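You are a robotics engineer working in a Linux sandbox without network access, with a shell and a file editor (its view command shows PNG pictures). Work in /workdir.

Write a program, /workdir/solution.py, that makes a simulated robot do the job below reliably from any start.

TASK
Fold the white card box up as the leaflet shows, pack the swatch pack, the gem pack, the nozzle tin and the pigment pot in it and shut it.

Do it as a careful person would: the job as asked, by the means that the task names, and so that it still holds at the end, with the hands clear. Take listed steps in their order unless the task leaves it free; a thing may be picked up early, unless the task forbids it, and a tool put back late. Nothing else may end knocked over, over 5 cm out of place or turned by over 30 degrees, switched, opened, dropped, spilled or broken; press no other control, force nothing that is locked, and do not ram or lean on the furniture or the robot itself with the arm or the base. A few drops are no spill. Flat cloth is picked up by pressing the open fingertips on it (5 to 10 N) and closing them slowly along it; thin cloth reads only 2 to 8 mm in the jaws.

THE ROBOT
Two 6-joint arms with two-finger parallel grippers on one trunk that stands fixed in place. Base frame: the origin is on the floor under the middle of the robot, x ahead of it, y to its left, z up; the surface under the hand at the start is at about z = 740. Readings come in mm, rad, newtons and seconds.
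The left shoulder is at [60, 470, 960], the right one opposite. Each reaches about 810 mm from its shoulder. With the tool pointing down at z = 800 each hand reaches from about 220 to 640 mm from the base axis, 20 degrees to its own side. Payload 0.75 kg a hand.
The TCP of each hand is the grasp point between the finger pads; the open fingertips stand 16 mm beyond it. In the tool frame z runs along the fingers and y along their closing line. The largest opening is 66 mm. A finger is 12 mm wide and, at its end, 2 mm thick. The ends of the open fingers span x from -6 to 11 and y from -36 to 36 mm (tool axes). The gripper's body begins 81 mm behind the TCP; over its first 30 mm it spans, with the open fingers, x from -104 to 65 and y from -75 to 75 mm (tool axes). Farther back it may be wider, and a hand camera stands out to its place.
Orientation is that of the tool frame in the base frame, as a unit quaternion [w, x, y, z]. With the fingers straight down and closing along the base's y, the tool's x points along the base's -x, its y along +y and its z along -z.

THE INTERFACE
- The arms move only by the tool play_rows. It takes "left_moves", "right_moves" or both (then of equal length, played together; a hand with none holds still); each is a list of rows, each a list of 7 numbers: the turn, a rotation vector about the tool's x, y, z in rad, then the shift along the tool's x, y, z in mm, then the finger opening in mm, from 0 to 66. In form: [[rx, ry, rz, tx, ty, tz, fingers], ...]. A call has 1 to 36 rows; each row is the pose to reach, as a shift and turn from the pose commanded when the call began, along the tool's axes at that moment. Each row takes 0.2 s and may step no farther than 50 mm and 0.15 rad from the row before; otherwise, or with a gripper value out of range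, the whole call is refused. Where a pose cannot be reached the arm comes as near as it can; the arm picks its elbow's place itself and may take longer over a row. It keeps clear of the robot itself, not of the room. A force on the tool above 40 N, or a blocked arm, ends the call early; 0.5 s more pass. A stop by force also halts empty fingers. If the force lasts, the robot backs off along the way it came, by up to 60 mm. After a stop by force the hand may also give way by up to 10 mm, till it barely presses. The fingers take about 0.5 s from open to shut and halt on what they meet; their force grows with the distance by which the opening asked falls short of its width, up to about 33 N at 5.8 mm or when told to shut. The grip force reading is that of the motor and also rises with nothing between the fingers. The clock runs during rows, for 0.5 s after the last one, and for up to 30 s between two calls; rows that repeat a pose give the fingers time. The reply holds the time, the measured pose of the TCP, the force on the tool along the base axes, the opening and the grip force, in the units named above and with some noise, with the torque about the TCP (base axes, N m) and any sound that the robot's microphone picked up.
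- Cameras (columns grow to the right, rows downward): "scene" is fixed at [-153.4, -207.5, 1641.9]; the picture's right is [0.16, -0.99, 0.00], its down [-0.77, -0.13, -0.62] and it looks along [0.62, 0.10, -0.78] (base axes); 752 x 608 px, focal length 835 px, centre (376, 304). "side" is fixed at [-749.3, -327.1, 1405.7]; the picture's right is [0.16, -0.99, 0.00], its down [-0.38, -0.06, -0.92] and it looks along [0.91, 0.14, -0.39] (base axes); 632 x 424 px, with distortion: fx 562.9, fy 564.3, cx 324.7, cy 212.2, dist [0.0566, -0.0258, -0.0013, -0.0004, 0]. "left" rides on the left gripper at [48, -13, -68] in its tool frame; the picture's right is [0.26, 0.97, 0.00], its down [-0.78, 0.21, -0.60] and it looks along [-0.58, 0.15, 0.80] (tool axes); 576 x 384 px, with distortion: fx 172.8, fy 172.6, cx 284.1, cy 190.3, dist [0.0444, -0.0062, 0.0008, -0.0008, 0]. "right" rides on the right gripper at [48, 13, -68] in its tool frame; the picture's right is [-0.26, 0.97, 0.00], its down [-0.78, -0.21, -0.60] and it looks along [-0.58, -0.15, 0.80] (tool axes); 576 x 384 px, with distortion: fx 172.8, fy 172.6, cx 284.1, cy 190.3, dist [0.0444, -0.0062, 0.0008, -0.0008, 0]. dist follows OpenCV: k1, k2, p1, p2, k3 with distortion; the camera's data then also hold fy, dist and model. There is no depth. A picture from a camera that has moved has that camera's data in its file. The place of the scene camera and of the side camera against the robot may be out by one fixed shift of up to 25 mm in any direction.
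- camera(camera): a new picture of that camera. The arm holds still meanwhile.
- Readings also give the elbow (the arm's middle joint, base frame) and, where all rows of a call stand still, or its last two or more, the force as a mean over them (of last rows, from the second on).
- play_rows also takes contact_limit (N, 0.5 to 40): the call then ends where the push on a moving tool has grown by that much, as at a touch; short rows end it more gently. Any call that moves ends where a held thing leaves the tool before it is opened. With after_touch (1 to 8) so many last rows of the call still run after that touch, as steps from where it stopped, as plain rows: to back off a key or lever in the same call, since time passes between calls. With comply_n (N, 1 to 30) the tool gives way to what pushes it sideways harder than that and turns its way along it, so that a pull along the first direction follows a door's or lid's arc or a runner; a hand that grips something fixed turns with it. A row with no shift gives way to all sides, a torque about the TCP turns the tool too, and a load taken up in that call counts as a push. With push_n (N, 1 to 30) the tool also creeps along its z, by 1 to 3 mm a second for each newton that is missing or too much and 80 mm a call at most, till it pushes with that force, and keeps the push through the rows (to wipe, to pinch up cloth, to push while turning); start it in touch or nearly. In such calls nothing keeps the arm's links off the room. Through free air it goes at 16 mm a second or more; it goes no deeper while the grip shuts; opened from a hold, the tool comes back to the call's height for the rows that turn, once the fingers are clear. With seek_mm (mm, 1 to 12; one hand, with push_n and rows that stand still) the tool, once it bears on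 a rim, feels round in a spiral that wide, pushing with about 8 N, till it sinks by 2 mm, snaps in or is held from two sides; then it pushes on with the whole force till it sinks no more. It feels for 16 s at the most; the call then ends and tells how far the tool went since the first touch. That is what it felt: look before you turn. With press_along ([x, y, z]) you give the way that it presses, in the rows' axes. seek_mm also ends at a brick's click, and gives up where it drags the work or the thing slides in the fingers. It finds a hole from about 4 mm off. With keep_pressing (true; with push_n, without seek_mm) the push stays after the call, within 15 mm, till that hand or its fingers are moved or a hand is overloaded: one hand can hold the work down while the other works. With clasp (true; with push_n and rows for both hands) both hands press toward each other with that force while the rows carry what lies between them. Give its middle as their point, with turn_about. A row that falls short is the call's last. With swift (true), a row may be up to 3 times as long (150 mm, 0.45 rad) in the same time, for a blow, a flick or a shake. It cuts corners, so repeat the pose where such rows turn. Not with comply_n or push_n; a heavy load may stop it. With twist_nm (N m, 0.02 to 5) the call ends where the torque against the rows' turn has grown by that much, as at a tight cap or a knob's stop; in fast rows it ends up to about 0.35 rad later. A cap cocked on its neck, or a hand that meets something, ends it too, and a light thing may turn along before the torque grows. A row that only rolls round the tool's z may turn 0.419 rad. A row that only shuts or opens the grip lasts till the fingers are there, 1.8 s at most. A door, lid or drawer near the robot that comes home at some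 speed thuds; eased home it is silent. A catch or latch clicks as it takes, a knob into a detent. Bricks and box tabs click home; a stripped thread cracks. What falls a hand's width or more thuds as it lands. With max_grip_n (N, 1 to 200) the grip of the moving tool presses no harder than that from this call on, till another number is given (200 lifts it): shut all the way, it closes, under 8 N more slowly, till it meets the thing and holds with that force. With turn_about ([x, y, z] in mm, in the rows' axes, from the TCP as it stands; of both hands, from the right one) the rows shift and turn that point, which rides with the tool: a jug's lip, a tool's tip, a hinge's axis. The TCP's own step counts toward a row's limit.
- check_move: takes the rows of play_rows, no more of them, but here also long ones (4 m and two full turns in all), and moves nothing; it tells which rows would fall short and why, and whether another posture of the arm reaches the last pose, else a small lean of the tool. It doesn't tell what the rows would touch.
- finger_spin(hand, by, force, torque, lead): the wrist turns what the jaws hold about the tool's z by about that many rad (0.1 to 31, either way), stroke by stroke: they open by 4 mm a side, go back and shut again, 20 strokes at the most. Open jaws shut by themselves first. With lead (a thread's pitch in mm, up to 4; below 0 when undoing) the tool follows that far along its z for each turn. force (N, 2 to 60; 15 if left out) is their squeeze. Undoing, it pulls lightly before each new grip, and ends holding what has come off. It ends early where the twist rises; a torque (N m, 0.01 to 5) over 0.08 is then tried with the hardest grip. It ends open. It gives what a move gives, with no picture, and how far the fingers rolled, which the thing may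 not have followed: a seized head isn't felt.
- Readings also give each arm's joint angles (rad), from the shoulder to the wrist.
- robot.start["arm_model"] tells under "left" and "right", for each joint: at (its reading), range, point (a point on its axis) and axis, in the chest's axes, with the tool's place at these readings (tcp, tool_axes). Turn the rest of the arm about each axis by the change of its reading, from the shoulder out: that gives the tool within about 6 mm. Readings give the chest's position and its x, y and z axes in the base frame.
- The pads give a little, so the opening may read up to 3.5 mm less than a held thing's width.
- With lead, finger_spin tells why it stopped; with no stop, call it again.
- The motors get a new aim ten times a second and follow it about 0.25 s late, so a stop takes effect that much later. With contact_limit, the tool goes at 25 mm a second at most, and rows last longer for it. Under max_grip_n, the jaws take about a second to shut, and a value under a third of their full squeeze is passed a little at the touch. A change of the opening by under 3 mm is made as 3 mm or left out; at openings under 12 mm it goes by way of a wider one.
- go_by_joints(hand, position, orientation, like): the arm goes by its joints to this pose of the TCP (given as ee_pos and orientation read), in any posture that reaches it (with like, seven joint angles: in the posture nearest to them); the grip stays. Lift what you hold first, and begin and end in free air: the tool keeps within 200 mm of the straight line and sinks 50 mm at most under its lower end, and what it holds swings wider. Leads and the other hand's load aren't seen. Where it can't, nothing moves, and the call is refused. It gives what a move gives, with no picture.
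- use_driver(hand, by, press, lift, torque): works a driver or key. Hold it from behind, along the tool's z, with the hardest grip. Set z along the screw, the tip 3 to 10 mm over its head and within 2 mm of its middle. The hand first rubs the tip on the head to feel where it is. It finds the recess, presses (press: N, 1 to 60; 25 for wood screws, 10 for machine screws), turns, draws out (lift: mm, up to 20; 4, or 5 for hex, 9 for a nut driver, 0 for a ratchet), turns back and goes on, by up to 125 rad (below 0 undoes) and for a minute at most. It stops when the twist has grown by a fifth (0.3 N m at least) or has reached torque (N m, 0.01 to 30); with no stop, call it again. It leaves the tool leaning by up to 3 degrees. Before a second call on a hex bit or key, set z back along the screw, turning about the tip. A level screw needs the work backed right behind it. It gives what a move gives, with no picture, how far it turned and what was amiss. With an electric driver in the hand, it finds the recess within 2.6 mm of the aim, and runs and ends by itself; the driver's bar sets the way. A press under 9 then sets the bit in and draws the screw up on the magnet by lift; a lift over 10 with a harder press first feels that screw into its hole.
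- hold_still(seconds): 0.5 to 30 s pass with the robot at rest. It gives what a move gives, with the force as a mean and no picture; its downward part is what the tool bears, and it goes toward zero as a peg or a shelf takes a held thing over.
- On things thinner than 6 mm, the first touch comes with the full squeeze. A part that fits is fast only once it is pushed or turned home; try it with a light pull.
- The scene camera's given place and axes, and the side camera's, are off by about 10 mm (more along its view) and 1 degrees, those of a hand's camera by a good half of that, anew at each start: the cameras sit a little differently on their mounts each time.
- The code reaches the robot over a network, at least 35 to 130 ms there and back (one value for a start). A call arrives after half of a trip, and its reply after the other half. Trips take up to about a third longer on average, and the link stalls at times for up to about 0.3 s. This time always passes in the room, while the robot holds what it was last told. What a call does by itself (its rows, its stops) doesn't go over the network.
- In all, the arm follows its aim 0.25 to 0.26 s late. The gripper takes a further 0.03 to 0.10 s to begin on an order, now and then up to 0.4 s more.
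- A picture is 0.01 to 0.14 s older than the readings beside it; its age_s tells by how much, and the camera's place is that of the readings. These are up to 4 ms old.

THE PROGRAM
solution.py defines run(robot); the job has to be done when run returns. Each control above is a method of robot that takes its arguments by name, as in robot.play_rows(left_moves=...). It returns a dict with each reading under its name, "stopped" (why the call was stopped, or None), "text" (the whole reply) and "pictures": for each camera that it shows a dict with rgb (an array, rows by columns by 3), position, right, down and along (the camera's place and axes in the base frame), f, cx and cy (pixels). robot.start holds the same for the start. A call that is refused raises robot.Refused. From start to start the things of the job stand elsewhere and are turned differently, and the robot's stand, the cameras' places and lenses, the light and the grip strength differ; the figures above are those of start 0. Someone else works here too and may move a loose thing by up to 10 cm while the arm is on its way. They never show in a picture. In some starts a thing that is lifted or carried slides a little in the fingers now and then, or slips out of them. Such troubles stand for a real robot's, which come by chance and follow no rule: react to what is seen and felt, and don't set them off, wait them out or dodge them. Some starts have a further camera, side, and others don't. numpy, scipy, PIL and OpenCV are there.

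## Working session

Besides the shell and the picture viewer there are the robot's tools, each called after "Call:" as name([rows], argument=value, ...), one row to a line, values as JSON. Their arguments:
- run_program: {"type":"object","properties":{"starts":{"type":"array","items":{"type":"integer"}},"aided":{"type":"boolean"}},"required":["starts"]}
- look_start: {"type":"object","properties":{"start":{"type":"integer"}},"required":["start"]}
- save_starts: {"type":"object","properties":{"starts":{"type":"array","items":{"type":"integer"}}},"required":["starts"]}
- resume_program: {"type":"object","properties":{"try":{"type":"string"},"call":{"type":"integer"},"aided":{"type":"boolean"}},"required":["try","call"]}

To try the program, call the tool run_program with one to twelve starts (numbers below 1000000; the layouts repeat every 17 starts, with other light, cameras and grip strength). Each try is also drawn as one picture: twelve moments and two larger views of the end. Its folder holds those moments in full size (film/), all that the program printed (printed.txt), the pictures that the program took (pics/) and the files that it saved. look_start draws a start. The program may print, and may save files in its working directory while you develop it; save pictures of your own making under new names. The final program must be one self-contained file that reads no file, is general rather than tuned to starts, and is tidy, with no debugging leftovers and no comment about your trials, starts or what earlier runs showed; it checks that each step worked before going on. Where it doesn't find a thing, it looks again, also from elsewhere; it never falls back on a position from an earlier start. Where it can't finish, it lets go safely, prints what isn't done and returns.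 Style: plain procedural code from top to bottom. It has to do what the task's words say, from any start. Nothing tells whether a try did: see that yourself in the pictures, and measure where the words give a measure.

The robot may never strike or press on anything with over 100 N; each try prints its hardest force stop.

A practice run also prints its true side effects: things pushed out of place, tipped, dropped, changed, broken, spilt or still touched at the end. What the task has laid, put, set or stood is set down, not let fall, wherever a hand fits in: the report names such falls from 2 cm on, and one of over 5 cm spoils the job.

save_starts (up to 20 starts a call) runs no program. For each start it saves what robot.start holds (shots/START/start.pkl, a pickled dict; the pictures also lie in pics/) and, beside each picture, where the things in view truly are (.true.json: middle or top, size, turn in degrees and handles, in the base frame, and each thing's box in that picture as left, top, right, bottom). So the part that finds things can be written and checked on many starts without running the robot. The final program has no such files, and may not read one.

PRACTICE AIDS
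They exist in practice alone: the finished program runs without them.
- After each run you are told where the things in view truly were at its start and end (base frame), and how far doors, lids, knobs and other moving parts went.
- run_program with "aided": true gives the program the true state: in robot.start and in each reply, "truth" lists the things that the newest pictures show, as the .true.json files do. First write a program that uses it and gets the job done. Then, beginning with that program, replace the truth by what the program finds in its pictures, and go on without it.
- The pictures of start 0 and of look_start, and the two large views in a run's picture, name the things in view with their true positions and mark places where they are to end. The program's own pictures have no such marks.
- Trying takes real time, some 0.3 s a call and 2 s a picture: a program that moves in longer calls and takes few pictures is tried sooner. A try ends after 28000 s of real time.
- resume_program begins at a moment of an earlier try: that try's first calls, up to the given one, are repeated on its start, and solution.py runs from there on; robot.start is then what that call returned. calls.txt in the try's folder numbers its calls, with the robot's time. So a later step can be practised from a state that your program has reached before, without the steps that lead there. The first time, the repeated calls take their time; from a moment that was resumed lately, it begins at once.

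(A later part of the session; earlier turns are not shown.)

Call:
run_program(starts=[113,114,115,116,117,118,119,120,121,122,123,124], aided=true)

```text
start 113: the program ran to its end; ended at 1742 s after 874 calls; force stops 0; side effects: none; picture: runs/091_start113/film.png
truly, at the start (base frame, mm): white card box middle [367.0, -51.0, 741.0], turned -150.0 degrees; swatch pack middle [354.0, 200.0, 750.0], turned 178.0 degrees; white card box inside top [368.0, -52.0, 743.0], turned -150.0 degrees; gem pack middle [484.0, 227.0, 750.0], turned -104.0 degrees; nozzle tin middle [512.0, 113.0, 750.0], turned -154.0 degrees; pigment pot middle [242.0, 354.0, 751.0], turned 68.0 degrees; white card box right side middle [269.0, -108.0, 741.0], turned to -0.0 degrees (shut 90.0, open 0.0); white card box front wall middle [315.0, 39.0, 741.0], turned to -0.0 degrees (shut 90.0, open 0.0); white card box back wall middle [419.0, -140.0, 741.0], turned to -0.0 degrees (shut 90.0, open 0.0); white card box wall top middle [300.0, 64.0, 741.0], turned to -0.0 degrees (shut 90.0, open 0.0); white card box left side middle [465.0, 6.0, 741.0], turned to -0.0 degrees (shut 90.0, open 0.0); white card box right front ear middle [218.0, -19.0, 741.0], turned to -0.0 degrees (shut 90.0, open 0.0); white card box right back ear middle [321.0, -196.0, 741.0], turned to 0.0 degrees (shut 90.0, open 0.0); white card box inner wall middle [285.0, 90.0, 741.0], turned to -0.0 degrees (shut 90.0, open 0.0); white card box left front ear middle [413.0, 95.0, 741.0], turned to -0.0 degrees (shut 90.0, open 0.0); white card box left back ear middle [516.0, -82.0, 741.0], turned to 0.0 degrees (shut 90.0, open 0.0)
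truly, at the end (base frame, mm): white card box middle [375.0, 8.0, 741.0], turned -178.0 degrees; swatch pack middle [343.0, -18.0, 753.0], turned 92.0 degrees; white card box inside top [376.0, 7.0, 743.0], turned -178.0 degrees; gem pack middle [406.0, -18.0, 753.0], turned -88.0 degrees; nozzle tin middle [404.0, 47.0, 753.0], turned 71.0 degrees; pigment pot middle [340.0, 41.0, 754.0], turned -15.0 degrees; white card box wall top middle [373.0, 82.0, 794.0], turned to 90.5 degrees (shut 90.0, open 0.0); white card box right front ear middle [315.0, 80.0, 768.0], turned to 89.6 degrees (shut 90.0, open 0.0); white card box front wall middle [372.0, 85.0, 768.0], turned to 89.5 degrees (shut 90.0, open 0.0); white card box inner wall middle [373.0, 78.0, 768.0], turned to 88.7 degrees (shut 90.0, open 0.0); white card box lid flap middle [373.0, 74.0, 771.0], turned to 86.7 degrees (shut 90.0, open 0.0); white card box right back ear middle [321.0, -67.0, 768.0], turned to 89.5 degrees (shut 90.0, open 0.0); white card box left front ear middle [430.0, 84.0, 768.0], turned to 89.6 degrees (shut 90.0, open 0.0); white card box back wall middle [378.0, -69.0, 768.0], turned to 87.6 degrees (shut 90.0, open 0.0)
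truly, parts that move: white card box right side turns from 90 (shut) to 0 (open) degrees: -0 at the start, -0 to 143.6 on the way, 89.4 at the end; white card box front wall turns from 90 (shut) to 0 (open) degrees: -0 at the start, -0.1 to 94.9 on the way, 89.5 at the end; white card box back wall turns from 90 (shut) to 0 (open) degrees: -0 at the start, -0.5 to 90.5 on the way, 87.6 at the end; white card box wall top turns from 90 (shut) to 0 (open) degrees: -0 at the start, -0 to 90.6 on the way, 90.5 at the end; white card box left side turns from 90 (shut) to 0 (open) degrees: -0 at the start, -0 to 142.7 on the way, 89.4 at the end; white card box right front ear turns from 90 (shut) to 0 (open) degrees: -0 at the start, -19.9 to 154.5 on the way, 89.6 at the end; white card box right back ear turns from 90 (shut) to 0 (open) degrees: 0 at the start, -19.9 to 157.2 on the way, 89.5 at the end; white card box inner wall turns from 90 (shut) to 0 (open) degrees: -0 at the start, -0.1 to 123.6 on the way, 88.7 at the end
bw=87/88 lid=86/93 W+=83/89 flap=80/87
== 8 call 873 t 1740

start 114: the program ran to its end; ended at 1893 s after 959 calls; force stops 0; side effects: none; picture: runs/091_start114/film.png
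truly, at the start (base frame, mm): white card box middle [286.0, -304.0, 741.0], turned 118.0 degrees; swatch pack middle [359.0, -69.0, 750.0], turned -8.0 degrees; white card box inside top [285.0, -305.0, 743.0], turned 118.0 degrees; gem pack middle [521.0, -199.0, 750.0], turned -26.0 degrees; nozzle tin middle [476.0, 36.0, 750.0], turned 62.0 degrees; pigment pot middle [424.0, 100.0, 751.0], turned -35.0 degrees; box leaflet middle [501.0, -502.0, 873.0], turned -149.0 degrees; white card box left front ear middle [429.0, -357.0, 741.0], turned to -0.0 degrees (shut 90.0, open 0.0); white card box right front ear middle [325.0, -156.0, 741.0], turned to -0.0 degrees (shut 90.0, open 0.0); white card box wall top middle [404.0, -242.0, 741.0], turned to -0.0 degrees (shut 90.0, open 0.0); white card box front wall middle [378.0, -256.0, 741.0], turned to -0.0 degrees (shut 90.0, open 0.0); white card box inner wall middle [430.0, -229.0, 741.0], turned to -0.0 degrees (shut 90.0, open 0.0); white card box left side middle [338.0, -404.0, 741.0], turned to -0.0 degrees (shut 90.0, open 0.0); white card box right side middle [234.0, -204.0, 741.0], turned to -0.0 degrees (shut 90.0, open 0.0); white card box left back ear middle [247.0, -451.0, 741.0], turned to 0.0 degrees (shut 90.0, open 0.0); white card box back wall middle [195.0, -352.0, 741.0], turned to -0.0 degrees (shut 90.0, open 0.0)
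truly, at the end (base frame, mm): white card box middle [380.0, 1.0, 741.0], turned 178.0 degrees; swatch pack middle [346.0, -30.0, 753.0], turned -91.0 degrees; white card box inside top [380.0, -1.0, 743.0], turned 178.0 degrees; gem pack middle [410.0, -34.0, 753.0], turned 88.0 degrees; nozzle tin middle [408.0, 29.0, 753.0], turned -13.0 degrees; pigment pot middle [347.0, 36.0, 754.0], turned 167.0 degrees; box leaflet middle [501.0, -502.0, 873.0], turned -149.0 degrees; white card box wall top middle [384.0, 74.0, 795.0], turned to 90.2 degrees (shut 90.0, open 0.0); white card box right front ear middle [326.0, 77.0, 768.0], turned to 89.6 degrees (shut 90.0, open 0.0); white card box front wall middle [384.0, 78.0, 768.0], turned to 89.5 degrees (shut 90.0, open 0.0); white card box inner wall middle [383.0, 71.0, 768.0], turned to 89.0 degrees (shut 90.0, open 0.0); white card box lid flap middle [383.0, 66.0, 770.0], turned to 86.4 degrees (shut 90.0, open 0.0); white card box back wall middle [377.0, -77.0, 768.0], turned to 87.7 degrees (shut 90.0, open 0.0)
truly, parts that move: white card box left front ear turns from 90 (shut) to 0 (open) degrees: -0 at the start, -13.9 to 164.7 on the way, 89.6 at the end; white card box right front ear turns from 90 (shut) to 0 (open) degrees: -0 at the start, -16.6 to 149.8 on the way, 89.6 at the end; white card box wall top turns from 90 (shut) to 0 (open) degrees: -0 at the start, -0 to 91 on the way, 90.2 at the end; white card box front wall turns from 90 (shut) to 0 (open) degrees: -0 at the start, -0.1 to 95.6 on the way, 89.5 at the end; white card box inner wall turns from 90 (shut) to 0 (open) degrees: -0 at the start, -0 to 117.8 on the way, 89 at the end; white card box left side turns from 90 (shut)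 to 0 (open) degrees: -0 at the start, -0 to 141.4 on the way, 89.3 at the end; white card box right side turns from 90 (shut) to 0 (open) degrees: -0 at the start, -0 to 142.3 on the way, 89.5 at the end; white card box left back ear turns from 90 (shut) to 0 (open) degrees: 0 at the start, -13.8 to 161.5 on the way, 89.4 at the end
0,-6,-1 top=86/90 lid=87/93 flap=76/86
== 8 call 958 t 1889

start 115: the program ran to its end; ended at 1628 s after 792 calls; force stops 0; side effects: none; picture: runs/091_start115/film.png
truly, at the start (base frame, mm): white card box middle [418.0, -43.0, 741.0], turned -179.0 degrees; swatch pack middle [376.0, 310.0, 750.0], turned -46.0 degrees; white card box inside top [418.0, -45.0, 743.0], turned -179.0 degrees; gem pack middle [572.0, 283.0, 750.0], turned 88.0 degrees; nozzle tin middle [460.0, 364.0, 750.0], turned -5.0 degrees; pigment pot middle [583.0, 115.0, 751.0], turned -2.0 degrees; white card box inner wall middle [416.0, 119.0, 741.0], turned to -0.0 degrees (shut 90.0, open 0.0); white card box right side middle [305.0, -45.0, 741.0], turned to -0.0 degrees (shut 90.0, open 0.0); white card box right front ear middle [304.0, 58.0, 741.0], turned to -0.0 degrees (shut 90.0, open 0.0); white card box wall top middle [416.0, 90.0, 741.0], turned to -0.0 degrees (shut 90.0, open 0.0); white card box right back ear middle [307.0, -148.0, 741.0], turned to 0.0 degrees (shut 90.0, open 0.0); white card box front wall middle [417.0, 60.0, 741.0], turned to -0.0 degrees (shut 90.0, open 0.0); white card box back wall middle [420.0, -147.0, 741.0], turned to -0.0 degrees (shut 90.0, open 0.0); white card box left front ear middle [530.0, 61.0, 741.0], turned to -0.0 degrees (shut 90.0, open 0.0); white card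 box right lid wing middle [319.0, -249.0, 741.0], turned to 0.0 degrees (shut 90.0, open 0.0); white card box left side middle [531.0, -42.0, 741.0], turned to -0.0 degrees (shut 90.0, open 0.0)
truly, at the end (base frame, mm): white card box middle [410.0, 21.0, 741.0], turned -172.0 degrees; swatch pack middle [382.0, -11.0, 753.0], turned 97.0 degrees; white card box inside top [410.0, 20.0, 743.0], turned -172.0 degrees; gem pack middle [446.0, -7.0, 753.0], turned 98.0 degrees; nozzle tin middle [440.0, 55.0, 753.0], turned 72.0 degrees; pigment pot middle [373.0, 52.0, 754.0], turned -31.0 degrees; white card box wall top middle [401.0, 94.0, 795.0], turned to 89.6 degrees (shut 90.0, open 0.0); white card box right front ear middle [344.0, 86.0, 768.0], turned to 89.6 degrees (shut 90.0, open 0.0); white card box front wall middle [400.0, 97.0, 768.0], turned to 89.5 degrees (shut 90.0, open 0.0); white card box inner wall middle [401.0, 90.0, 768.0], turned to 89.6 degrees (shut 90.0, open 0.0); white card box lid flap middle [402.0, 86.0, 770.0], turned to 86.6 degrees (shut 90.0, open 0.0); white card box left front ear middle [458.0, 102.0, 768.0], turned to 89.6 degrees (shut 90.0, open 0.0)
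truly, parts that move: white card box inner wall turns from 90 (shut) to 0 (open) degrees: -0 at the start, -0 to 123.8 on the way, 89.6 at the end; white card box right side turns from 90 (shut) to 0 (open) degrees: -0 at the start, -0.1 to 142.8 on the way, 89.4 at the end; white card box right front ear turns from 90 (shut) to 0 (open) degrees: -0 at the start, -18 to 154.4 on the way, 89.6 at the end; white card box wall top turns from 90 (shut) to 0 (open) degrees: -0 at the start, -0 to 90.9 on the way, 89.6 at the end; white card box right back ear turns from 90 (shut) to 0 (open) degrees: 0 at the start, -17.9 to 159.6 on the way, 89.5 at the end; white card box front wall turns from 90 (shut) to 0 (open) degrees: -0 at the start, -0.1 to 91 on the way, 89.5 at the end; white card box back wall turns from 90 (shut) to 0 (open) degrees: -0 at the start, -0.1 to 90.5 on the way, 87.5 at the end; white card box left front ear turns from 90 (shut) to 0 (open) degrees: -0 at the start, -9.7 to 159.9 on the way, 89.6 at the end
err 6,2,0 W+=82/88 W-=94/88 flap=77/87
== 8 call 791 t 1624

start 116: the program ran to its end; ended at 1561 s after 798 calls; force stops 2, the hardest at 40 N; side effects: none; picture: runs/091_start116/film.png
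truly, at the start (base frame, mm): white card box middle [342.0, -120.0, 741.0], turned 169.0 degrees; swatch pack middle [648.0, 262.0, 750.0], turned -148.0 degrees; white card box inside top [342.0, -121.0, 743.0], turned 169.0 degrees; gem pack middle [554.0, -161.0, 750.0], turned 10.0 degrees; nozzle tin middle [471.0, 156.0, 750.0], turned 85.0 degrees; pigment pot middle [513.0, 97.0, 751.0], turned 121.0 degrees; white card box inner wall middle [374.0, 40.0, 741.0], turned to -0.0 degrees (shut 90.0, open 0.0); white card box wall top middle [368.0, 11.0, 741.0], turned to -0.0 degrees (shut 90.0, open 0.0); white card box front wall middle [362.0, -18.0, 741.0], turned to -0.0 degrees (shut 90.0, open 0.0); white card box right front ear middle [251.0, 3.0, 741.0], turned to -0.0 degrees (shut 90.0, open 0.0); white card box right side middle [231.0, -98.0, 741.0], turned to -0.0 degrees (shut 90.0, open 0.0); white card box left front ear middle [473.0, -41.0, 741.0], turned to -0.0 degrees (shut 90.0, open 0.0); white card box right back ear middle [212.0, -198.0, 741.0], turned to 0.0 degrees (shut 90.0, open 0.0); white card box back wall middle [322.0, -221.0, 741.0], turned to -0.0 degrees (shut 90.0, open 0.0); white card box left side middle [453.0, -142.0, 741.0], turned to -0.0 degrees (shut 90.0, open 0.0); white card box right lid wing middle [202.0, -300.0, 741.0], turned to 0.0 degrees (shut 90.0, open 0.0)
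truly, at the end (base frame, mm): white card box middle [418.0, 2.0, 741.0], turned -175.0 degrees; swatch pack middle [388.0, -28.0, 753.0], turned 94.0 degrees; white card box inside top [418.0, 0.0, 743.0], turned -175.0 degrees; gem pack middle [543.0, -410.0, 750.0], turned -42.0 degrees; nozzle tin middle [546.0, 297.0, 750.0], turned 152.0 degrees; pigment pot middle [596.0, 369.0, 751.0], turned 153.0 degrees; white card box right lid wing middle [351.0, -191.0, 809.0], turned to 90.3 degrees (shut 90.0, open 0.0); white card box lid flap middle [438.0, -254.0, 839.0], turned to 71.3 degrees (shut 90.0, open 0.0); white card box right back ear middle [367.0, -76.0, 768.0], turned to 89.4 degrees (shut 90.0, open 0.0); white card box lid middle [433.0, -189.0, 790.0], turned to -0.6 degrees (shut 90.0, open 0.0); white card box right side middle [331.0, -5.0, 768.0], turned to 89.1 degrees (shut 90.0, open 0.0); white card box back wall middle [426.0, -99.0, 752.0], turned to 23.0 degrees (shut 90.0, open 0.0); white card box left lid wing middle [515.0, -178.0, 809.0], turned to 90.0 degrees (shut 90.0, open 0.0); white card box left back ear middle [481.0, -68.0, 768.0], turned to 88.3 degrees (shut 90.0, open 0.0); white card box wall top middle [412.0, 75.0, 795.0], turned to 86.1 degrees (shut 90.0, open 0.0); white card box right front ear middle [355.0, 70.0, 768.0], turned to 89.6 degrees (shut 90.0, open 0.0)
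truly, parts that move: white card box inner wall turns from 90 (shut) to 0 (open) degrees: -0 at the start, -0 to 125.2 on the way, 93.1 at the end; white card box wall top turns from 90 (shut) to 0 (open) degrees: -0 at the start, -0 to 86.8 on the way, 86.1 at the end; white card box front wall turns from 90 (shut) to 0 (open) degrees: -0 at the start, -0.1 to 91.2 on the way, 89.5 at the end; white card box right front ear turns from 90 (shut) to 0 (open) degrees: -0 at the start, -14.4 to 150.8 on the way, 89.6 at the end; white card box right side turns from 90 (shut) to 0 (open) degrees: -0 at the start, -0 to 141.6 on the way, 89.1 at the end; white card box left front ear turns from 90 (shut) to 0 (open) degrees: -0 at the start, -11.6 to 160.1 on the way, 89.6 at the end; white card box right back ear turns from 90 (shut) to 0 (open) degrees: 0 at the start, -14.3 to 158 on the way, 89.4 at the end; white card box back wall turns from 90 (shut) to 0 (open) degrees: -0 at the start, -0.1 to 23 on the way, 23 at the end
ms:1995 < steps:2099 < harness:2118
== fail call 798 t 1560

start 117: the program ran to its end; ended at 1583 s after 752 calls; force stops 0; side effects: none; picture: runs/091_start117/film.png
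truly, at the start (base frame, mm): white card box middle [344.0, -46.0, 741.0], turned 159.0 degrees; swatch pack middle [460.0, 326.0, 750.0], turned 59.0 degrees; white card box inside top [344.0, -48.0, 743.0], turned 159.0 degrees; gem pack middle [286.0, 392.0, 750.0], turned 149.0 degrees; nozzle tin middle [339.0, 286.0, 750.0], turned -130.0 degrees; pigment pot middle [245.0, 239.0, 751.0], turned -39.0 degrees; white card box front wall middle [381.0, 50.0, 741.0], turned to -0.0 degrees (shut 90.0, open 0.0); white card box wall top middle [392.0, 78.0, 741.0], turned to -0.0 degrees (shut 90.0, open 0.0); white card box inner wall middle [402.0, 106.0, 741.0], turned to -0.0 degrees (shut 90.0, open 0.0); white card box right front ear middle [275.0, 90.0, 741.0], turned to -0.0 degrees (shut 90.0, open 0.0); white card box right side middle [239.0, -6.0, 741.0], turned to -0.0 degrees (shut 90.0, open 0.0); white card box left front ear middle [487.0, 9.0, 741.0], turned to -0.0 degrees (shut 90.0, open 0.0); white card box left side middle [450.0, -87.0, 741.0], turned to -0.0 degrees (shut 90.0, open 0.0); white card box back wall middle [308.0, -143.0, 741.0], turned to -0.0 degrees (shut 90.0, open 0.0); white card box right back ear middle [202.0, -102.0, 741.0], turned to 0.0 degrees (shut 90.0, open 0.0); white card box left back ear middle [414.0, -182.0, 741.0], turned to 0.0 degrees (shut 90.0, open 0.0)
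truly, at the end (base frame, mm): white card box middle [392.0, 27.0, 741.0], turned -178.0 degrees; swatch pack middle [362.0, -3.0, 753.0], turned -88.0 degrees; white card box inside top [392.0, 25.0, 743.0], turned -178.0 degrees; gem pack middle [425.0, -6.0, 753.0], turned -88.0 degrees; nozzle tin middle [423.0, 55.0, 753.0], turned 19.0 degrees; pigment pot middle [359.0, 59.0, 754.0], turned -128.0 degrees; white card box wall top middle [389.0, 100.0, 794.0], turned to 93.0 degrees (shut 90.0, open 0.0); white card box right front ear middle [332.0, 98.0, 768.0], turned to 89.6 degrees (shut 90.0, open 0.0); white card box front wall middle [389.0, 103.0, 768.0], turned to 89.5 degrees (shut 90.0, open 0.0); white card box inner wall middle [390.0, 96.0, 768.0], turned to 86.2 degrees (shut 90.0, open 0.0); white card box lid flap middle [390.0, 92.0, 771.0], turned to 86.9 degrees (shut 90.0, open 0.0); white card box left front ear middle [447.0, 102.0, 768.0], turned to 89.6 degrees (shut 90.0, open 0.0)
truly, parts that move: white card box front wall turns from 90 (shut) to 0 (open) degrees: -0 at the start, -0.1 to 90.6 on the way, 89.5 at the end; white card box wall top turns from 90 (shut) to 0 (open) degrees: -0 at the start, -0 to 94.3 on the way, 93 at the end; white card box inner wall turns from 90 (shut) to 0 (open) degrees: -0 at the start, -0 to 130.5 on the way, 86.2 at the end; white card box right front ear turns from 90 (shut) to 0 (open) degrees: -0 at the start, -17.1 to 152 on the way, 89.6 at the end; white card box right side turns from 90 (shut) to 0 (open) degrees: -0 at the start, -0 to 142.5 on the way, 89.7 at the end; white card box left front ear turns from 90 (shut) to 0 (open) degrees: -0 at the start, -12.4 to 159.9 on the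 way, 89.6 at the end; white card box left side turns from 90 (shut) to 0 (open) degrees: -0 at the start, -0 to 142.3 on the way, 89.7 at the end; white card box back wall turns from 90 (shut) to 0 (open) degrees: -0 at the start, -2 to 90.5 on the way, 87.6 at the end
op=86/93 in=93/86 W+=101/89 flap=71/87
== 8 call 751 t 1580

start 118: the program ran to its end; ended at 1590 s after 824 calls; force stops 0; side effects: none; picture: runs/091_start118/film.png
truly, at the start (base frame, mm): white card box middle [436.0, -70.0, 741.0], turned 174.0 degrees; swatch pack middle [414.0, 391.0, 750.0], turned -36.0 degrees; white card box inside top [435.0, -71.0, 743.0], turned 174.0 degrees; gem pack middle [484.0, 255.0, 750.0], turned 94.0 degrees; nozzle tin middle [304.0, 198.0, 750.0], turned -73.0 degrees; pigment pot middle [379.0, 287.0, 751.0], turned 8.0 degrees; white card box right side middle [323.0, -59.0, 741.0], turned to -0.0 degrees (shut 90.0, open 0.0); white card box right front ear middle [333.0, 43.0, 741.0], turned to -0.0 degrees (shut 90.0, open 0.0); white card box right back ear middle [313.0, -161.0, 741.0], turned to 0.0 degrees (shut 90.0, open 0.0); white card box front wall middle [446.0, 33.0, 741.0], turned to -0.0 degrees (shut 90.0, open 0.0); white card box back wall middle [426.0, -172.0, 741.0], turned to -0.0 degrees (shut 90.0, open 0.0); white card box wall top middle [448.0, 63.0, 741.0], turned to -0.0 degrees (shut 90.0, open 0.0); white card box inner wall middle [451.0, 92.0, 741.0], turned to -0.0 degrees (shut 90.0, open 0.0); white card box left side middle [548.0, -81.0, 741.0], turned to -0.0 degrees (shut 90.0, open 0.0); white card box right lid wing middle [314.0, -263.0, 741.0], turned to 0.0 degrees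 (shut 90.0, open 0.0); white card box lid middle [416.0, -270.0, 741.0], turned to 0.0 degrees (shut 90.0, open 0.0)
truly, at the end (base frame, mm): white card box middle [399.0, 1.0, 741.0], turned 176.0 degrees; swatch pack middle [368.0, -25.0, 753.0], turned 86.0 degrees; white card box inside top [399.0, -1.0, 743.0], turned 176.0 degrees; gem pack middle [432.0, -36.0, 753.0], turned 86.0 degrees; nozzle tin middle [435.0, 25.0, 753.0], turned -49.0 degrees; pigment pot middle [371.0, 37.0, 754.0], turned 115.0 degrees; white card box wall top middle [405.0, 74.0, 795.0], turned to 90.0 degrees (shut 90.0, open 0.0); white card box right front ear middle [348.0, 79.0, 768.0], turned to 89.6 degrees (shut 90.0, open 0.0); white card box back wall middle [394.0, -76.0, 768.0], turned to 87.6 degrees (shut 90.0, open 0.0); white card box front wall middle [405.0, 78.0, 768.0], turned to 89.5 degrees (shut 90.0, open 0.0); white card box right back ear middle [337.0, -68.0, 768.0], turned to 89.4 degrees (shut 90.0, open 0.0); white card box inner wall middle [405.0, 71.0, 768.0], turned to 89.2 degrees (shut 90.0, open 0.0); white card box lid flap middle [404.0, 66.0, 772.0], turned to 87.3 degrees (shut 90.0, open 0.0)
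truly, parts that move: white card box right side turns from 90 (shut) to 0 (open) degrees: -0 at the start, -0 to 141.2 on the way, 89.3 at the end; white card box right front ear turns from 90 (shut) to 0 (open) degrees: -0 at the start, -13.7 to 160.7 on the way, 89.6 at the end; white card box right back ear turns from 90 (shut) to 0 (open) degrees: 0 at the start, -13.6 to 153.1 on the way, 89.4 at the end; white card box front wall turns from 90 (shut) to 0 (open) degrees: -0 at the start, -0.1 to 90.8 on the way, 89.5 at the end; white card box back wall turns from 90 (shut) to 0 (open) degrees: -0 at the start, -0.1 to 90.5 on the way, 87.6 at the end; white card box wall top turns from 90 (shut) to 0 (open) degrees: -0 at the start, -0 to 91.3 on the way, 90 at the end; white card box inner wall turns from 90 (shut) to 0 (open) degrees: -0 at the start, -0.1 to 124.7 on the way, 89.2 at the end; white card box left side turns from 90 (shut) to 0 (open) degrees: -0 at the start, -0 to 142 on the way, 89.3 at the end
0 B+=83/89 B-=94/89 lid=86/92 W+=84/89
== 8 call 823 t 1587

start 119: the program ran to its end; ended at 1715 s after 807 calls; force stops 0; side effects: none; picture: runs/091_start119/film.png
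truly, at the start (base frame, mm): white card box middle [376.0, -154.0, 741.0], turned 130.0 degrees; swatch pack middle [675.0, -155.0, 750.0], turned 0.0 degrees; white card box inside top [374.0, -155.0, 743.0], turned 130.0 degrees; gem pack middle [556.0, 192.0, 750.0], turned 32.0 degrees; nozzle tin middle [426.0, 114.0, 750.0], turned -16.0 degrees; pigment pot middle [614.0, 122.0, 751.0], turned 143.0 degrees; white card box right side middle [303.0, -67.0, 741.0], turned to -0.0 degrees (shut 90.0, open 0.0); white card box back wall middle [296.0, -220.0, 741.0], turned to -0.0 degrees (shut 90.0, open 0.0); white card box right back ear middle [225.0, -133.0, 741.0], turned to 0.0 degrees (shut 90.0, open 0.0); white card box front wall middle [455.0, -88.0, 741.0], turned to -0.0 degrees (shut 90.0, open 0.0); white card box right front ear middle [382.0, -2.0, 741.0], turned to -0.0 degrees (shut 90.0, open 0.0); white card box left side middle [448.0, -241.0, 741.0], turned to -0.0 degrees (shut 90.0, open 0.0); white card box wall top middle [478.0, -69.0, 741.0], turned to -0.0 degrees (shut 90.0, open 0.0); white card box left back ear middle [369.0, -307.0, 741.0], turned to 0.0 degrees (shut 90.0, open 0.0); white card box lid middle [221.0, -283.0, 741.0], turned to 0.0 degrees (shut 90.0, open 0.0); white card box right lid wing middle [153.0, -206.0, 741.0], turned to 0.0 degrees (shut 90.0, open 0.0)
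truly, at the end (base frame, mm): white card box middle [396.0, 23.0, 741.0], turned -177.0 degrees; swatch pack middle [365.0, -7.0, 753.0], turned 93.0 degrees; white card box inside top [396.0, 22.0, 743.0], turned -177.0 degrees; gem pack middle [430.0, -7.0, 753.0], turned -88.0 degrees; pigment pot middle [361.0, 58.0, 754.0], turned -105.0 degrees; box leaflet middle [524.0, -459.0, 873.0], turned -154.0 degrees; white card box wall top middle [393.0, 97.0, 794.0], turned to 93.3 degrees (shut 90.0, open 0.0); white card box right front ear middle [335.0, 94.0, 768.0], turned to 89.6 degrees (shut 90.0, open 0.0); white card box front wall middle [393.0, 100.0, 768.0], turned to 89.5 degrees (shut 90.0, open 0.0); white card box inner wall middle [393.0, 93.0, 768.0], turned to 85.9 degrees (shut 90.0, open 0.0); white card box lid flap middle [393.0, 89.0, 769.0], turned to 86.0 degrees (shut 90.0, open 0.0); white card box left front ear middle [450.0, 99.0, 768.0], turned to 89.6 degrees (shut 90.0, open 0.0)
truly, parts that move: white card box right side turns from 90 (shut) to 0 (open) degrees: -0 at the start, -0 to 142 on the way, 89.7 at the end; white card box back wall turns from 90 (shut) to 0 (open) degrees: -0 at the start, -0.1 to 90.5 on the way, 87.6 at the end; white card box right back ear turns from 90 (shut) to 0 (open) degrees: 0 at the start, -15.9 to 159.2 on the way, 89.5 at the end; white card box front wall turns from 90 (shut) to 0 (open) degrees: -0 at the start, -0.1 to 90.7 on the way, 89.5 at the end; white card box right front ear turns from 90 (shut) to 0 (open) degrees: -0 at the start, -15.9 to 151.7 on the way, 89.6 at the end; white card box left side turns from 90 (shut) to 0 (open) degrees: -0 at the start, -0 to 142.2 on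 the way, 89.7 at the end; white card box wall top turns from 90 (shut) to 0 (open) degrees: -0 at the start, -0 to 94.7 on the way, 93.3 at the end; white card box left back ear turns from 90 (shut) to 0 (open) degrees: 0 at the start, -12.8 to 161.3 on the way, 89.5 at the end
top=86/93 in=93/86 W+=82/88 flap=72/86
== 8 call 806 t 1711

start 120: the program ran to its end; ended at 1919 s after 963 calls; force stops 0; side effects: none; picture: runs/091_start120/film.png
truly, at the start (base frame, mm): white card box middle [295.0, -124.0, 741.0], turned 122.0 degrees; swatch pack middle [549.0, 33.0, 750.0], turned -81.0 degrees; white card box inside top [294.0, -125.0, 743.0], turned 122.0 degrees; gem pack middle [694.0, 204.0, 750.0], turned -44.0 degrees; nozzle tin middle [624.0, 91.0, 750.0], turned 75.0 degrees; pigment pot middle [484.0, 101.0, 751.0], turned -91.0 degrees; white card box right front ear middle [322.0, 26.0, 741.0], turned to -0.0 degrees (shut 90.0, open 0.0); white card box front wall middle [383.0, -69.0, 741.0], turned to -0.0 degrees (shut 90.0, open 0.0); white card box wall top middle [408.0, -53.0, 741.0], turned to -0.0 degrees (shut 90.0, open 0.0); white card box left side middle [356.0, -220.0, 741.0], turned to -0.0 degrees (shut 90.0, open 0.0); white card box left front ear middle [442.0, -165.0, 741.0], turned to -0.0 degrees (shut 90.0, open 0.0); white card box inner wall middle [433.0, -38.0, 741.0], turned to -0.0 degrees (shut 90.0, open 0.0); white card box right side middle [235.0, -28.0, 741.0], turned to -0.0 degrees (shut 90.0, open 0.0); white card box back wall middle [208.0, -179.0, 741.0], turned to -0.0 degrees (shut 90.0, open 0.0); white card box left back ear middle [269.0, -274.0, 741.0], turned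 to 0.0 degrees (shut 90.0, open 0.0); white card box right back ear middle [148.0, -83.0, 741.0], turned to 0.0 degrees (shut 90.0, open 0.0)
truly, at the end (base frame, mm): white card box middle [411.0, 26.0, 741.0], turned 169.0 degrees; swatch pack middle [373.0, 5.0, 753.0], turned 79.0 degrees; white card box inside top [411.0, 24.0, 743.0], turned 169.0 degrees; gem pack middle [435.0, -14.0, 753.0], turned -100.0 degrees; nozzle tin middle [445.0, 49.0, 753.0], turned 9.0 degrees; pigment pot middle [385.0, 65.0, 754.0], turned -100.0 degrees; box leaflet middle [564.0, -345.0, 873.0], turned -142.0 degrees; white card box wall top middle [425.0, 98.0, 795.0], turned to 89.1 degrees (shut 90.0, open 0.0); white card box right front ear middle [369.0, 109.0, 768.0], turned to 89.6 degrees (shut 90.0, open 0.0); white card box front wall middle [426.0, 101.0, 768.0], turned to 89.5 degrees (shut 90.0, open 0.0); white card box inner wall middle [425.0, 94.0, 768.0], turned to 90.1 degrees (shut 90.0, open 0.0); white card box lid flap middle [424.0, 90.0, 769.0], turned to 87.2 degrees (shut 90.0, open 0.0)
truly, parts that move: white card box right front ear turns from 90 (shut) to 0 (open) degrees: -0 at the start, -14 to 153.5 on the way, 89.6 at the end; white card box front wall turns from 90 (shut) to 0 (open) degrees: -0 at the start, -0.1 to 96.6 on the way, 89.5 at the end; white card box wall top turns from 90 (shut) to 0 (open) degrees: -0 at the start, -0.2 to 90.2 on the way, 89.1 at the end; white card box left side turns from 90 (shut) to 0 (open) degrees: -0 at the start, -0 to 139.4 on the way, 89.4 at the end; white card box left front ear turns from 90 (shut) to 0 (open) degrees: -0 at the start, -9.5 to 158.6 on the way, 89.6 at the end; white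 card box inner wall turns from 90 (shut) to 0 (open) degrees: -0 at the start, -0 to 120.2 on the way, 90.1 at the end; white card box right side turns from 90 (shut) to 0 (open) degrees: -0 at the start, -0 to 141.4 on the way, 89.4 at the end; white card box back wall turns from 90 (shut) to 0 (open) degrees: -0 at the start, -0.1 to 90.5 on the way, 88.6 at the end
id=88/93 W+=108/93 W-=94/88 flap=77/87
== 8 call 962 t 1916

start 121: the program ran to its end; ended at 1622 s after 820 calls; force stops 0; side effects: none; picture: runs/091_start121/film.png
truly, at the start (base frame, mm): white card box middle [333.0, -15.0, 741.0], turned -174.0 degrees; swatch pack middle [479.0, 303.0, 750.0], turned 127.0 degrees; white card box inside top [334.0, -17.0, 743.0], turned -174.0 degrees; gem pack middle [392.0, 244.0, 750.0], turned 106.0 degrees; nozzle tin middle [433.0, 426.0, 750.0], turned 4.0 degrees; pigment pot middle [265.0, 395.0, 751.0], turned -123.0 degrees; white card box right side middle [221.0, -26.0, 741.0], turned to -0.0 degrees (shut 90.0, open 0.0); white card box front wall middle [324.0, 87.0, 741.0], turned to -0.0 degrees (shut 90.0, open 0.0); white card box right front ear middle [211.0, 76.0, 741.0], turned to -0.0 degrees (shut 90.0, open 0.0); white card box wall top middle [321.0, 117.0, 741.0], turned to -0.0 degrees (shut 90.0, open 0.0); white card box back wall middle [343.0, -118.0, 741.0], turned to -0.0 degrees (shut 90.0, open 0.0); white card box inner wall middle [318.0, 146.0, 741.0], turned to -0.0 degrees (shut 90.0, open 0.0); white card box right back ear middle [231.0, -128.0, 741.0], turned to 0.0 degrees (shut 90.0, open 0.0); white card box left side middle [446.0, -4.0, 741.0], turned to -0.0 degrees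 (shut 90.0, open 0.0); white card box left front ear middle [436.0, 98.0, 741.0], turned to -0.0 degrees (shut 90.0, open 0.0); white card box left back ear middle [456.0, -107.0, 741.0], turned to 0.0 degrees (shut 90.0, open 0.0)
truly, at the end (base frame, mm): white card box middle [379.0, 13.0, 741.0], turned -171.0 degrees; swatch pack middle [351.0, -24.0, 753.0], turned -81.0 degrees; white card box inside top [379.0, 12.0, 743.0], turned -171.0 degrees; gem pack middle [414.0, -14.0, 753.0], turned 99.0 degrees; nozzle tin middle [405.0, 46.0, 753.0], turned 99.0 degrees; pigment pot middle [341.0, 45.0, 754.0], turned 156.0 degrees; white card box wall top middle [367.0, 86.0, 794.0], turned to 92.3 degrees (shut 90.0, open 0.0); white card box front wall middle [367.0, 89.0, 768.0], turned to 89.5 degrees (shut 90.0, open 0.0); white card box inner wall middle [368.0, 82.0, 768.0], turned to 86.9 degrees (shut 90.0, open 0.0); white card box right front ear middle [311.0, 76.0, 768.0], turned to 89.6 degrees (shut 90.0, open 0.0); white card box lid flap middle [368.0, 78.0, 770.0], turned to 86.5 degrees (shut 90.0, open 0.0); white card box left front ear middle [424.0, 95.0, 768.0], turned to 89.6 degrees (shut 90.0, open 0.0); white card box right back ear middle [334.0, -69.0, 768.0], turned to 89.5 degrees (shut 90.0, open 0.0)
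truly, parts that move: white card box right side turns from 90 (shut) to 0 (open) degrees: -0 at the start, -0 to 140.7 on the way, 89.6 at the end; white card box front wall turns from 90 (shut) to 0 (open) degrees: -0 at the start, -0.1 to 96.4 on the way, 89.5 at the end; white card box right front ear turns from 90 (shut) to 0 (open) degrees: -0 at the start, -12.5 to 151 on the way, 89.6 at the end; white card box wall top turns from 90 (shut) to 0 (open) degrees: -0 at the start, -0.2 to 93.7 on the way, 92.3 at the end; white card box back wall turns from 90 (shut) to 0 (open) degrees: -0 at the start, -0.1 to 90.5 on the way, 87.6 at the end; white card box inner wall turns from 90 (shut) to 0 (open) degrees: -0 at the start, -0 to 122.5 on the way, 86.9 at the end; white card box right back ear turns from 90 (shut) to 0 (open) degrees: 0 at the start, -12.5 to 155.8 on the way, 89.5 at the end; white card box left side turns from 90 (shut) to 0 (open) degrees: -0 at the start, -0 to 140.3 on the way, 89.6 at the end
in=93/87 lid=89/93 W+=96/89 flap=77/86
== 8 call 819 t 1619

start 122: the program ran to its end; ended at 1608 s after 794 calls; force stops 0; side effects: none; picture: runs/091_start122/film.png
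truly, at the start (base frame, mm): white card box middle [378.0, -55.0, 741.0], turned 147.0 degrees; swatch pack middle [516.0, 157.0, 750.0], turned 5.0 degrees; white card box inside top [377.0, -57.0, 743.0], turned 147.0 degrees; gem pack middle [369.0, 270.0, 750.0], turned 121.0 degrees; nozzle tin middle [338.0, 360.0, 750.0], turned 124.0 degrees; pigment pot middle [506.0, 283.0, 751.0], turned -110.0 degrees; white card box right side middle [282.0, 5.0, 741.0], turned to -0.0 degrees (shut 90.0, open 0.0); white card box right back ear middle [227.0, -81.0, 741.0], turned to 0.0 degrees (shut 90.0, open 0.0); white card box back wall middle [322.0, -143.0, 741.0], turned to -0.0 degrees (shut 90.0, open 0.0); white card box right front ear middle [338.0, 92.0, 741.0], turned to -0.0 degrees (shut 90.0, open 0.0); white card box front wall middle [433.0, 32.0, 741.0], turned to -0.0 degrees (shut 90.0, open 0.0); white card box right lid wing middle [181.0, -173.0, 741.0], turned to 0.0 degrees (shut 90.0, open 0.0); white card box wall top middle [449.0, 57.0, 741.0], turned to -0.0 degrees (shut 90.0, open 0.0); white card box lid middle [269.0, -225.0, 741.0], turned to -0.0 degrees (shut 90.0, open 0.0); white card box left side middle [473.0, -116.0, 741.0], turned to -0.0 degrees (shut 90.0, open 0.0); white card box inner wall middle [465.0, 82.0, 741.0], turned to -0.0 degrees (shut 90.0, open 0.0)
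truly, at the end (base frame, mm): white card box middle [392.0, -8.0, 741.0], turned 176.0 degrees; swatch pack middle [357.0, -34.0, 753.0], turned 86.0 degrees; white card box inside top [391.0, -10.0, 743.0], turned 176.0 degrees; gem pack middle [421.0, -44.0, 753.0], turned -94.0 degrees; nozzle tin middle [425.0, 17.0, 753.0], turned -143.0 degrees; pigment pot middle [362.0, 28.0, 754.0], turned -136.0 degrees; white card box wall top middle [396.0, 65.0, 795.0], turned to 89.2 degrees (shut 90.0, open 0.0); white card box right back ear middle [329.0, -78.0, 768.0], turned to 89.6 degrees (shut 90.0, open 0.0); white card box back wall middle [387.0, -86.0, 768.0], turned to 87.8 degrees (shut 90.0, open 0.0); white card box right front ear middle [339.0, 69.0, 768.0], turned to 89.6 degrees (shut 90.0, open 0.0); white card box front wall middle [396.0, 68.0, 768.0], turned to 89.5 degrees (shut 90.0, open 0.0)
truly, parts that move: white card box right side turns from 90 (shut) to 0 (open) degrees: -0 at the start, -0 to 137.6 on the way, 89.4 at the end; white card box right back ear turns from 90 (shut) to 0 (open) degrees: 0 at the start, -6.1 to 150.6 on the way, 89.6 at the end; white card box back wall turns from 90 (shut) to 0 (open) degrees: -0 at the start, -0.1 to 90.5 on the way, 87.8 at the end; white card box right front ear turns from 90 (shut) to 0 (open) degrees: -0 at the start, -6.2 to 146.8 on the way, 89.6 at the end; white card box front wall turns from 90 (shut) to 0 (open) degrees: -0 at the start, -0.1 to 96.8 on the way, 89.5 at the end; white card box right lid wing turns from 90 (shut) to 0 (open) degrees: 0 at the start, 0 to 152.7 on the way, 88 at the end; white card box wall top turns from 90 (shut) to 0 (open) degrees: -0 at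 the start, -0 to 90.4 on the way, 89.2 at the end; white card box lid turns from 90 (shut) to 0 (open) degrees: -0 at the start, -0.7 to 93 on the way, 93 at the end
r -1,-1,1 B+=76/90 W+=99/88 flap=76/87
== 8 call 793 t 1605

start 123: the program ran to its end; ended at 1651 s after 827 calls; force stops 0; side effects: none; picture: runs/091_start123/film.png
truly, at the start (base frame, mm): white card box middle [304.0, -179.0, 741.0], turned 167.0 degrees; swatch pack middle [544.0, -46.0, 750.0], turned -107.0 degrees; white card box inside top [304.0, -181.0, 743.0], turned 167.0 degrees; gem pack middle [692.0, 160.0, 750.0], turned -146.0 degrees; nozzle tin middle [382.0, 65.0, 750.0], turned -130.0 degrees; pigment pot middle [536.0, 91.0, 751.0], turned 39.0 degrees; white card box left side middle [414.0, -205.0, 741.0], turned to -0.0 degrees (shut 90.0, open 0.0); white card box left front ear middle [437.0, -105.0, 741.0], turned to -0.0 degrees (shut 90.0, open 0.0); white card box front wall middle [327.0, -79.0, 741.0], turned to -0.0 degrees (shut 90.0, open 0.0); white card box left back ear middle [391.0, -304.0, 741.0], turned to 0.0 degrees (shut 90.0, open 0.0); white card box back wall middle [281.0, -280.0, 741.0], turned to -0.0 degrees (shut 90.0, open 0.0); white card box wall top middle [334.0, -49.0, 741.0], turned to -0.0 degrees (shut 90.0, open 0.0); white card box inner wall middle [341.0, -21.0, 741.0], turned to -0.0 degrees (shut 90.0, open 0.0); white card box right side middle [194.0, -154.0, 741.0], turned to 0.0 degrees (shut 90.0, open 0.0); white card box right front ear middle [217.0, -54.0, 741.0], turned to -0.0 degrees (shut 90.0, open 0.0); white card box right back ear middle [171.0, -254.0, 741.0], turned to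 0.0 degrees (shut 90.0, open 0.0)
truly, at the end (base frame, mm): white card box middle [397.0, -20.0, 741.0], turned 175.0 degrees; swatch pack middle [361.0, -47.0, 753.0], turned 85.0 degrees; white card box inside top [397.0, -21.0, 743.0], turned 175.0 degrees; gem pack middle [429.0, -57.0, 753.0], turned 86.0 degrees; nozzle tin middle [432.0, 6.0, 753.0], turned -130.0 degrees; pigment pot middle [368.0, 16.0, 754.0], turned 14.0 degrees; box leaflet middle [579.0, -480.0, 873.0], turned -134.0 degrees; white card box right back ear middle [334.0, -88.0, 768.0], turned to 89.5 degrees (shut 90.0, open 0.0); white card box back wall middle [391.0, -97.0, 768.0], turned to 87.7 degrees (shut 90.0, open 0.0); white card box left back ear middle [448.0, -97.0, 768.0], turned to 89.5 degrees (shut 90.0, open 0.0); white card box wall top middle [403.0, 54.0, 794.0], turned to 93.2 degrees (shut 90.0, open 0.0); white card box right front ear middle [345.0, 58.0, 768.0], turned to 89.6 degrees (shut 90.0, open 0.0)
truly, parts that move: white card box left side turns from 90 (shut) to 0 (open) degrees: -0 at the start, -0 to 141.7 on the way, 89.7 at the end; white card box left front ear turns from 90 (shut) to 0 (open) degrees: -0 at the start, -14.7 to 163.7 on the way, 89.6 at the end; white card box front wall turns from 90 (shut) to 0 (open) degrees: -0 at the start, -0.1 to 94.4 on the way, 89.5 at the end; white card box left back ear turns from 90 (shut) to 0 (open) degrees: 0 at the start, -14.7 to 162.3 on the way, 89.5 at the end; white card box back wall turns from 90 (shut) to 0 (open) degrees: -0 at the start, -0.1 to 90.5 on the way, 87.7 at the end; white card box wall top turns from 90 (shut) to 0 (open) degrees: -0 at the start, -0 to 94.6 on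 the way, 93.2 at the end; white card box inner wall turns from 90 (shut) to 0 (open) degrees: -0 at the start, -0.1 to 123.7 on the way, 86 at the end; white card box right side turns from 90 (shut) to 0 (open) degrees: 0 at the start, 0 to 142.9 on the way, 89.7 at the end
d=84/93 W+=102/88 W-=105/90 flap=81/87
== 8 call 826 t 1649

start 124: the program ran to its end; ended at 1753 s after 888 calls; force stops 0; side effects: none; picture: runs/091_start124/film.png
truly, at the start (base frame, mm): white card box middle [487.0, -49.0, 741.0], turned -165.0 degrees; swatch pack middle [616.0, 344.0, 750.0], turned 20.0 degrees; white card box inside top [487.0, -51.0, 743.0], turned -165.0 degrees; gem pack middle [426.0, 211.0, 750.0], turned -109.0 degrees; nozzle tin middle [299.0, 229.0, 750.0], turned -21.0 degrees; pigment pot middle [395.0, 325.0, 751.0], turned -162.0 degrees; white card box right front ear middle [351.0, 20.0, 741.0], turned to -0.0 degrees (shut 90.0, open 0.0); white card box right side middle [378.0, -79.0, 741.0], turned to -0.0 degrees (shut 90.0, open 0.0); white card box front wall middle [460.0, 51.0, 741.0], turned to -0.0 degrees (shut 90.0, open 0.0); white card box wall top middle [452.0, 79.0, 741.0], turned to -0.0 degrees (shut 90.0, open 0.0); white card box right back ear middle [405.0, -178.0, 741.0], turned to 0.0 degrees (shut 90.0, open 0.0); white card box inner wall middle [445.0, 108.0, 741.0], turned to -0.0 degrees (shut 90.0, open 0.0); white card box back wall middle [514.0, -149.0, 741.0], turned to -0.0 degrees (shut 90.0, open 0.0); white card box left front ear middle [569.0, 79.0, 741.0], turned to -0.0 degrees (shut 90.0, open 0.0); white card box left side middle [596.0, -20.0, 741.0], turned to -0.0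 degrees (shut 90.0, open 0.0); white card box right lid wing middle [442.0, -273.0, 741.0], turned to 0.0 degrees (shut 90.0, open 0.0)
truly, at the end (base frame, mm): white card box middle [411.0, 3.0, 741.0], turned -179.0 degrees; swatch pack middle [380.0, -25.0, 753.0], turned -87.0 degrees; white card box inside top [411.0, 2.0, 743.0], turned -179.0 degrees; gem pack middle [442.0, -29.0, 753.0], turned -88.0 degrees; nozzle tin middle [443.0, 33.0, 753.0], turned 94.0 degrees; pigment pot middle [377.0, 37.0, 754.0], turned -44.0 degrees; white card box wall top middle [410.0, 77.0, 794.0], turned to 92.1 degrees (shut 90.0, open 0.0); white card box right front ear middle [352.0, 75.0, 768.0], turned to 89.6 degrees (shut 90.0, open 0.0); white card box right back ear middle [356.0, -71.0, 768.0], turned to 89.5 degrees (shut 90.0, open 0.0); white card box front wall middle [410.0, 80.0, 768.0], turned to 89.5 degrees (shut 90.0, open 0.0); white card box inner wall middle [410.0, 73.0, 768.0], turned to 87.1 degrees (shut 90.0, open 0.0); white card box lid flap middle [410.0, 69.0, 771.0], turned to 86.7 degrees (shut 90.0, open 0.0)
truly, parts that move: white card box right front ear turns from 90 (shut) to 0 (open) degrees: -0 at the start, -18 to 150.3 on the way, 89.6 at the end; white card box right side turns from 90 (shut) to 0 (open) degrees: -0 at the start, -0 to 142.9 on the way, 89.7 at the end; white card box front wall turns from 90 (shut) to 0 (open) degrees: -0 at the start, -0.1 to 94.6 on the way, 89.5 at the end; white card box wall top turns from 90 (shut) to 0 (open) degrees: -0 at the start, -0 to 93.5 on the way, 92.1 at the end; white card box right back ear turns from 90 (shut) to 0 (open) degrees: 0 at the start, -17.9 to 156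 on the way, 89.5 at the end; white card box inner wall turns from 90 (shut) to 0 (open) degrees: -0 at the start, -0 to 125.5 on the way, 87.1 at the end; white card box back wall turns from 90 (shut) to 0 (open) degrees: -0 at the start, -0.5 to 90.5 on the way, 87.5 at the end; white card box left front ear turns from 90 (shut) to 0 (open) degrees: -0 at the start, -11.1 to 160.6 on the way, 89.6 at the end
top=86/92 in=93/87 W+=87/92 flap=77/87
== 8 call 887 t 1749
```

```bash
cd /workdir; ./out.sh 091_start116 127 | cut -c1-1800; grep -h "Trying\|FAIL\|##" runs/091_*/out.txt | grep -v "heard" | cut -c1-110 | sed 's/## [0-9]* //; s/row [0-9]*//' | sort | uniq -c | sort -rn; grep -n "noz" runs/091_start119/out.txt | tail -4 | cut -c1-200
```

```text
##### 091_start116
 [2] overview 
 res 1.0,0.8,1.5,0.5,1.3,2.8 z739.9
 res 0.8,1.8,1.1,0.7,1.3,3.7,0.6,0.9,0.6,1.0,0.8,1.6 z739.9
 items swa 1,8:2 gem 10,9:2 noz 0,5 pig 3,5 | leaflet 88,-182,740 walls 3
S2@31 [31] slide_leg  [31] carry_item gem pack hover r ['9,6:0'] to 572,-418,740 !! the gem pack is not in the jaws -> 352,-117,80 err 10,3,1  [44] carry_item gem pack hover r ['9,7:0'] to 572,-418,740 ##61 !! row 8 (right hand): FORCE 40 N -> 352,-117,80 err 10,3,1  [72] carry_item gem pack hover r ['9,7:0'] to 572,-418,740 ##87 !! row 8 (right hand): FORCE 40 N -> 353,-117,80 err 11,3,1  [98] carry_item gem pack hover r ['8,7:0'] to 572,-418,740 [117] carry_item nozzle tin hover l ['2,4'] to 548,302,740 [137] carry_item pigment pot hover l ['3,5'] to 596,374,740 -> 420,-5,91 
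 res 1.0,1.5,1.3,0.8,1.5,3.5,0.9,1.0,0.7,1.3,1.1,1.6,0.7,1.7,1.5,1.2,1.3,1.0,0.8,0.8 z740.6
S7@691 [691] carry_item swatch pack hover l ['3,6:1'] to 395,-25,744 -> n2 424,5,95 top=86 [715] carry_item gem pack [717] seek_item gem pack [717] overview hover r ['12,8:0'] to 459,-23,744 !! something is in the way of the right hand -> 424,6,95  [741] carry_item gem pack hover r ['12,8:0'] to 459,-23,744 !! something is in the way of the right hand -> 424,6,95  [751] carry_item gem pack hover r ['13,8:0'] to 459,-23,744 !! something is in the way of the right hand -> 425,6,95  [761] carry_item gem pack hover r ['12,8:0'] to 460,-23,744 !! something is in the way of the right hand -> n2 425,5,96  [773] carry_item gem pack hover r ['12,8:0'] to 460,-24,744 !! something is in the way of the right hand -> n2 424,5,95  [785] carry_item gem pack hover r ['13,8:0'] to 459,-24,744 !! something is in the way of the right hand -> n2 424,5,95 
FAIL Stuck('the gem pack is not in the box') persist:1496 < pack_items:1995 < steps:2099 < harness:2118
      6 Trying again: something is in the way of the right hand
      4 Trying again: the jaws have lost the edge of the right lid wing
      4 Trying again: the jaws have lost the edge of the left side
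      3 Trying again: the jaws have lost the edge of the left lid wing
      3 Trying again: the gem pack is not in the jaws
      2 Trying again: the pigment pot is not in the jaws
      2 Trying again: stopped in  (right hand): the force on the tool passed its limit at 40 N (the readings are 
      2 Trying again: stopped in  (left hand): the held thing left the tool; the commanded pose is now the measur
      2    stopped in  (right hand): the force on the tool passed its limit at 40 N (the reading
      2    stopped in  (left hand): the held thing left the tool; the commanded pose is now the 
      1 Trying again: the jaws have lost the edge of the right side
      1 Trying again: the inner wall does not go down past the ears
      1 FAIL Stuck('the gem pack is not in the box') persist:1496 < pack_items:1995 < steps:2099 < harness:2118
4:    items swa -1,-2:-1 gem 2,-1:2 noz -1,0 pig 1,-2 | leaflet 481,-373,739 walls 3
9:  [46] carry_item nozzle tin
14:  [62] carry_item nozzle tin
81:  [708] carry_item nozzle tin
```

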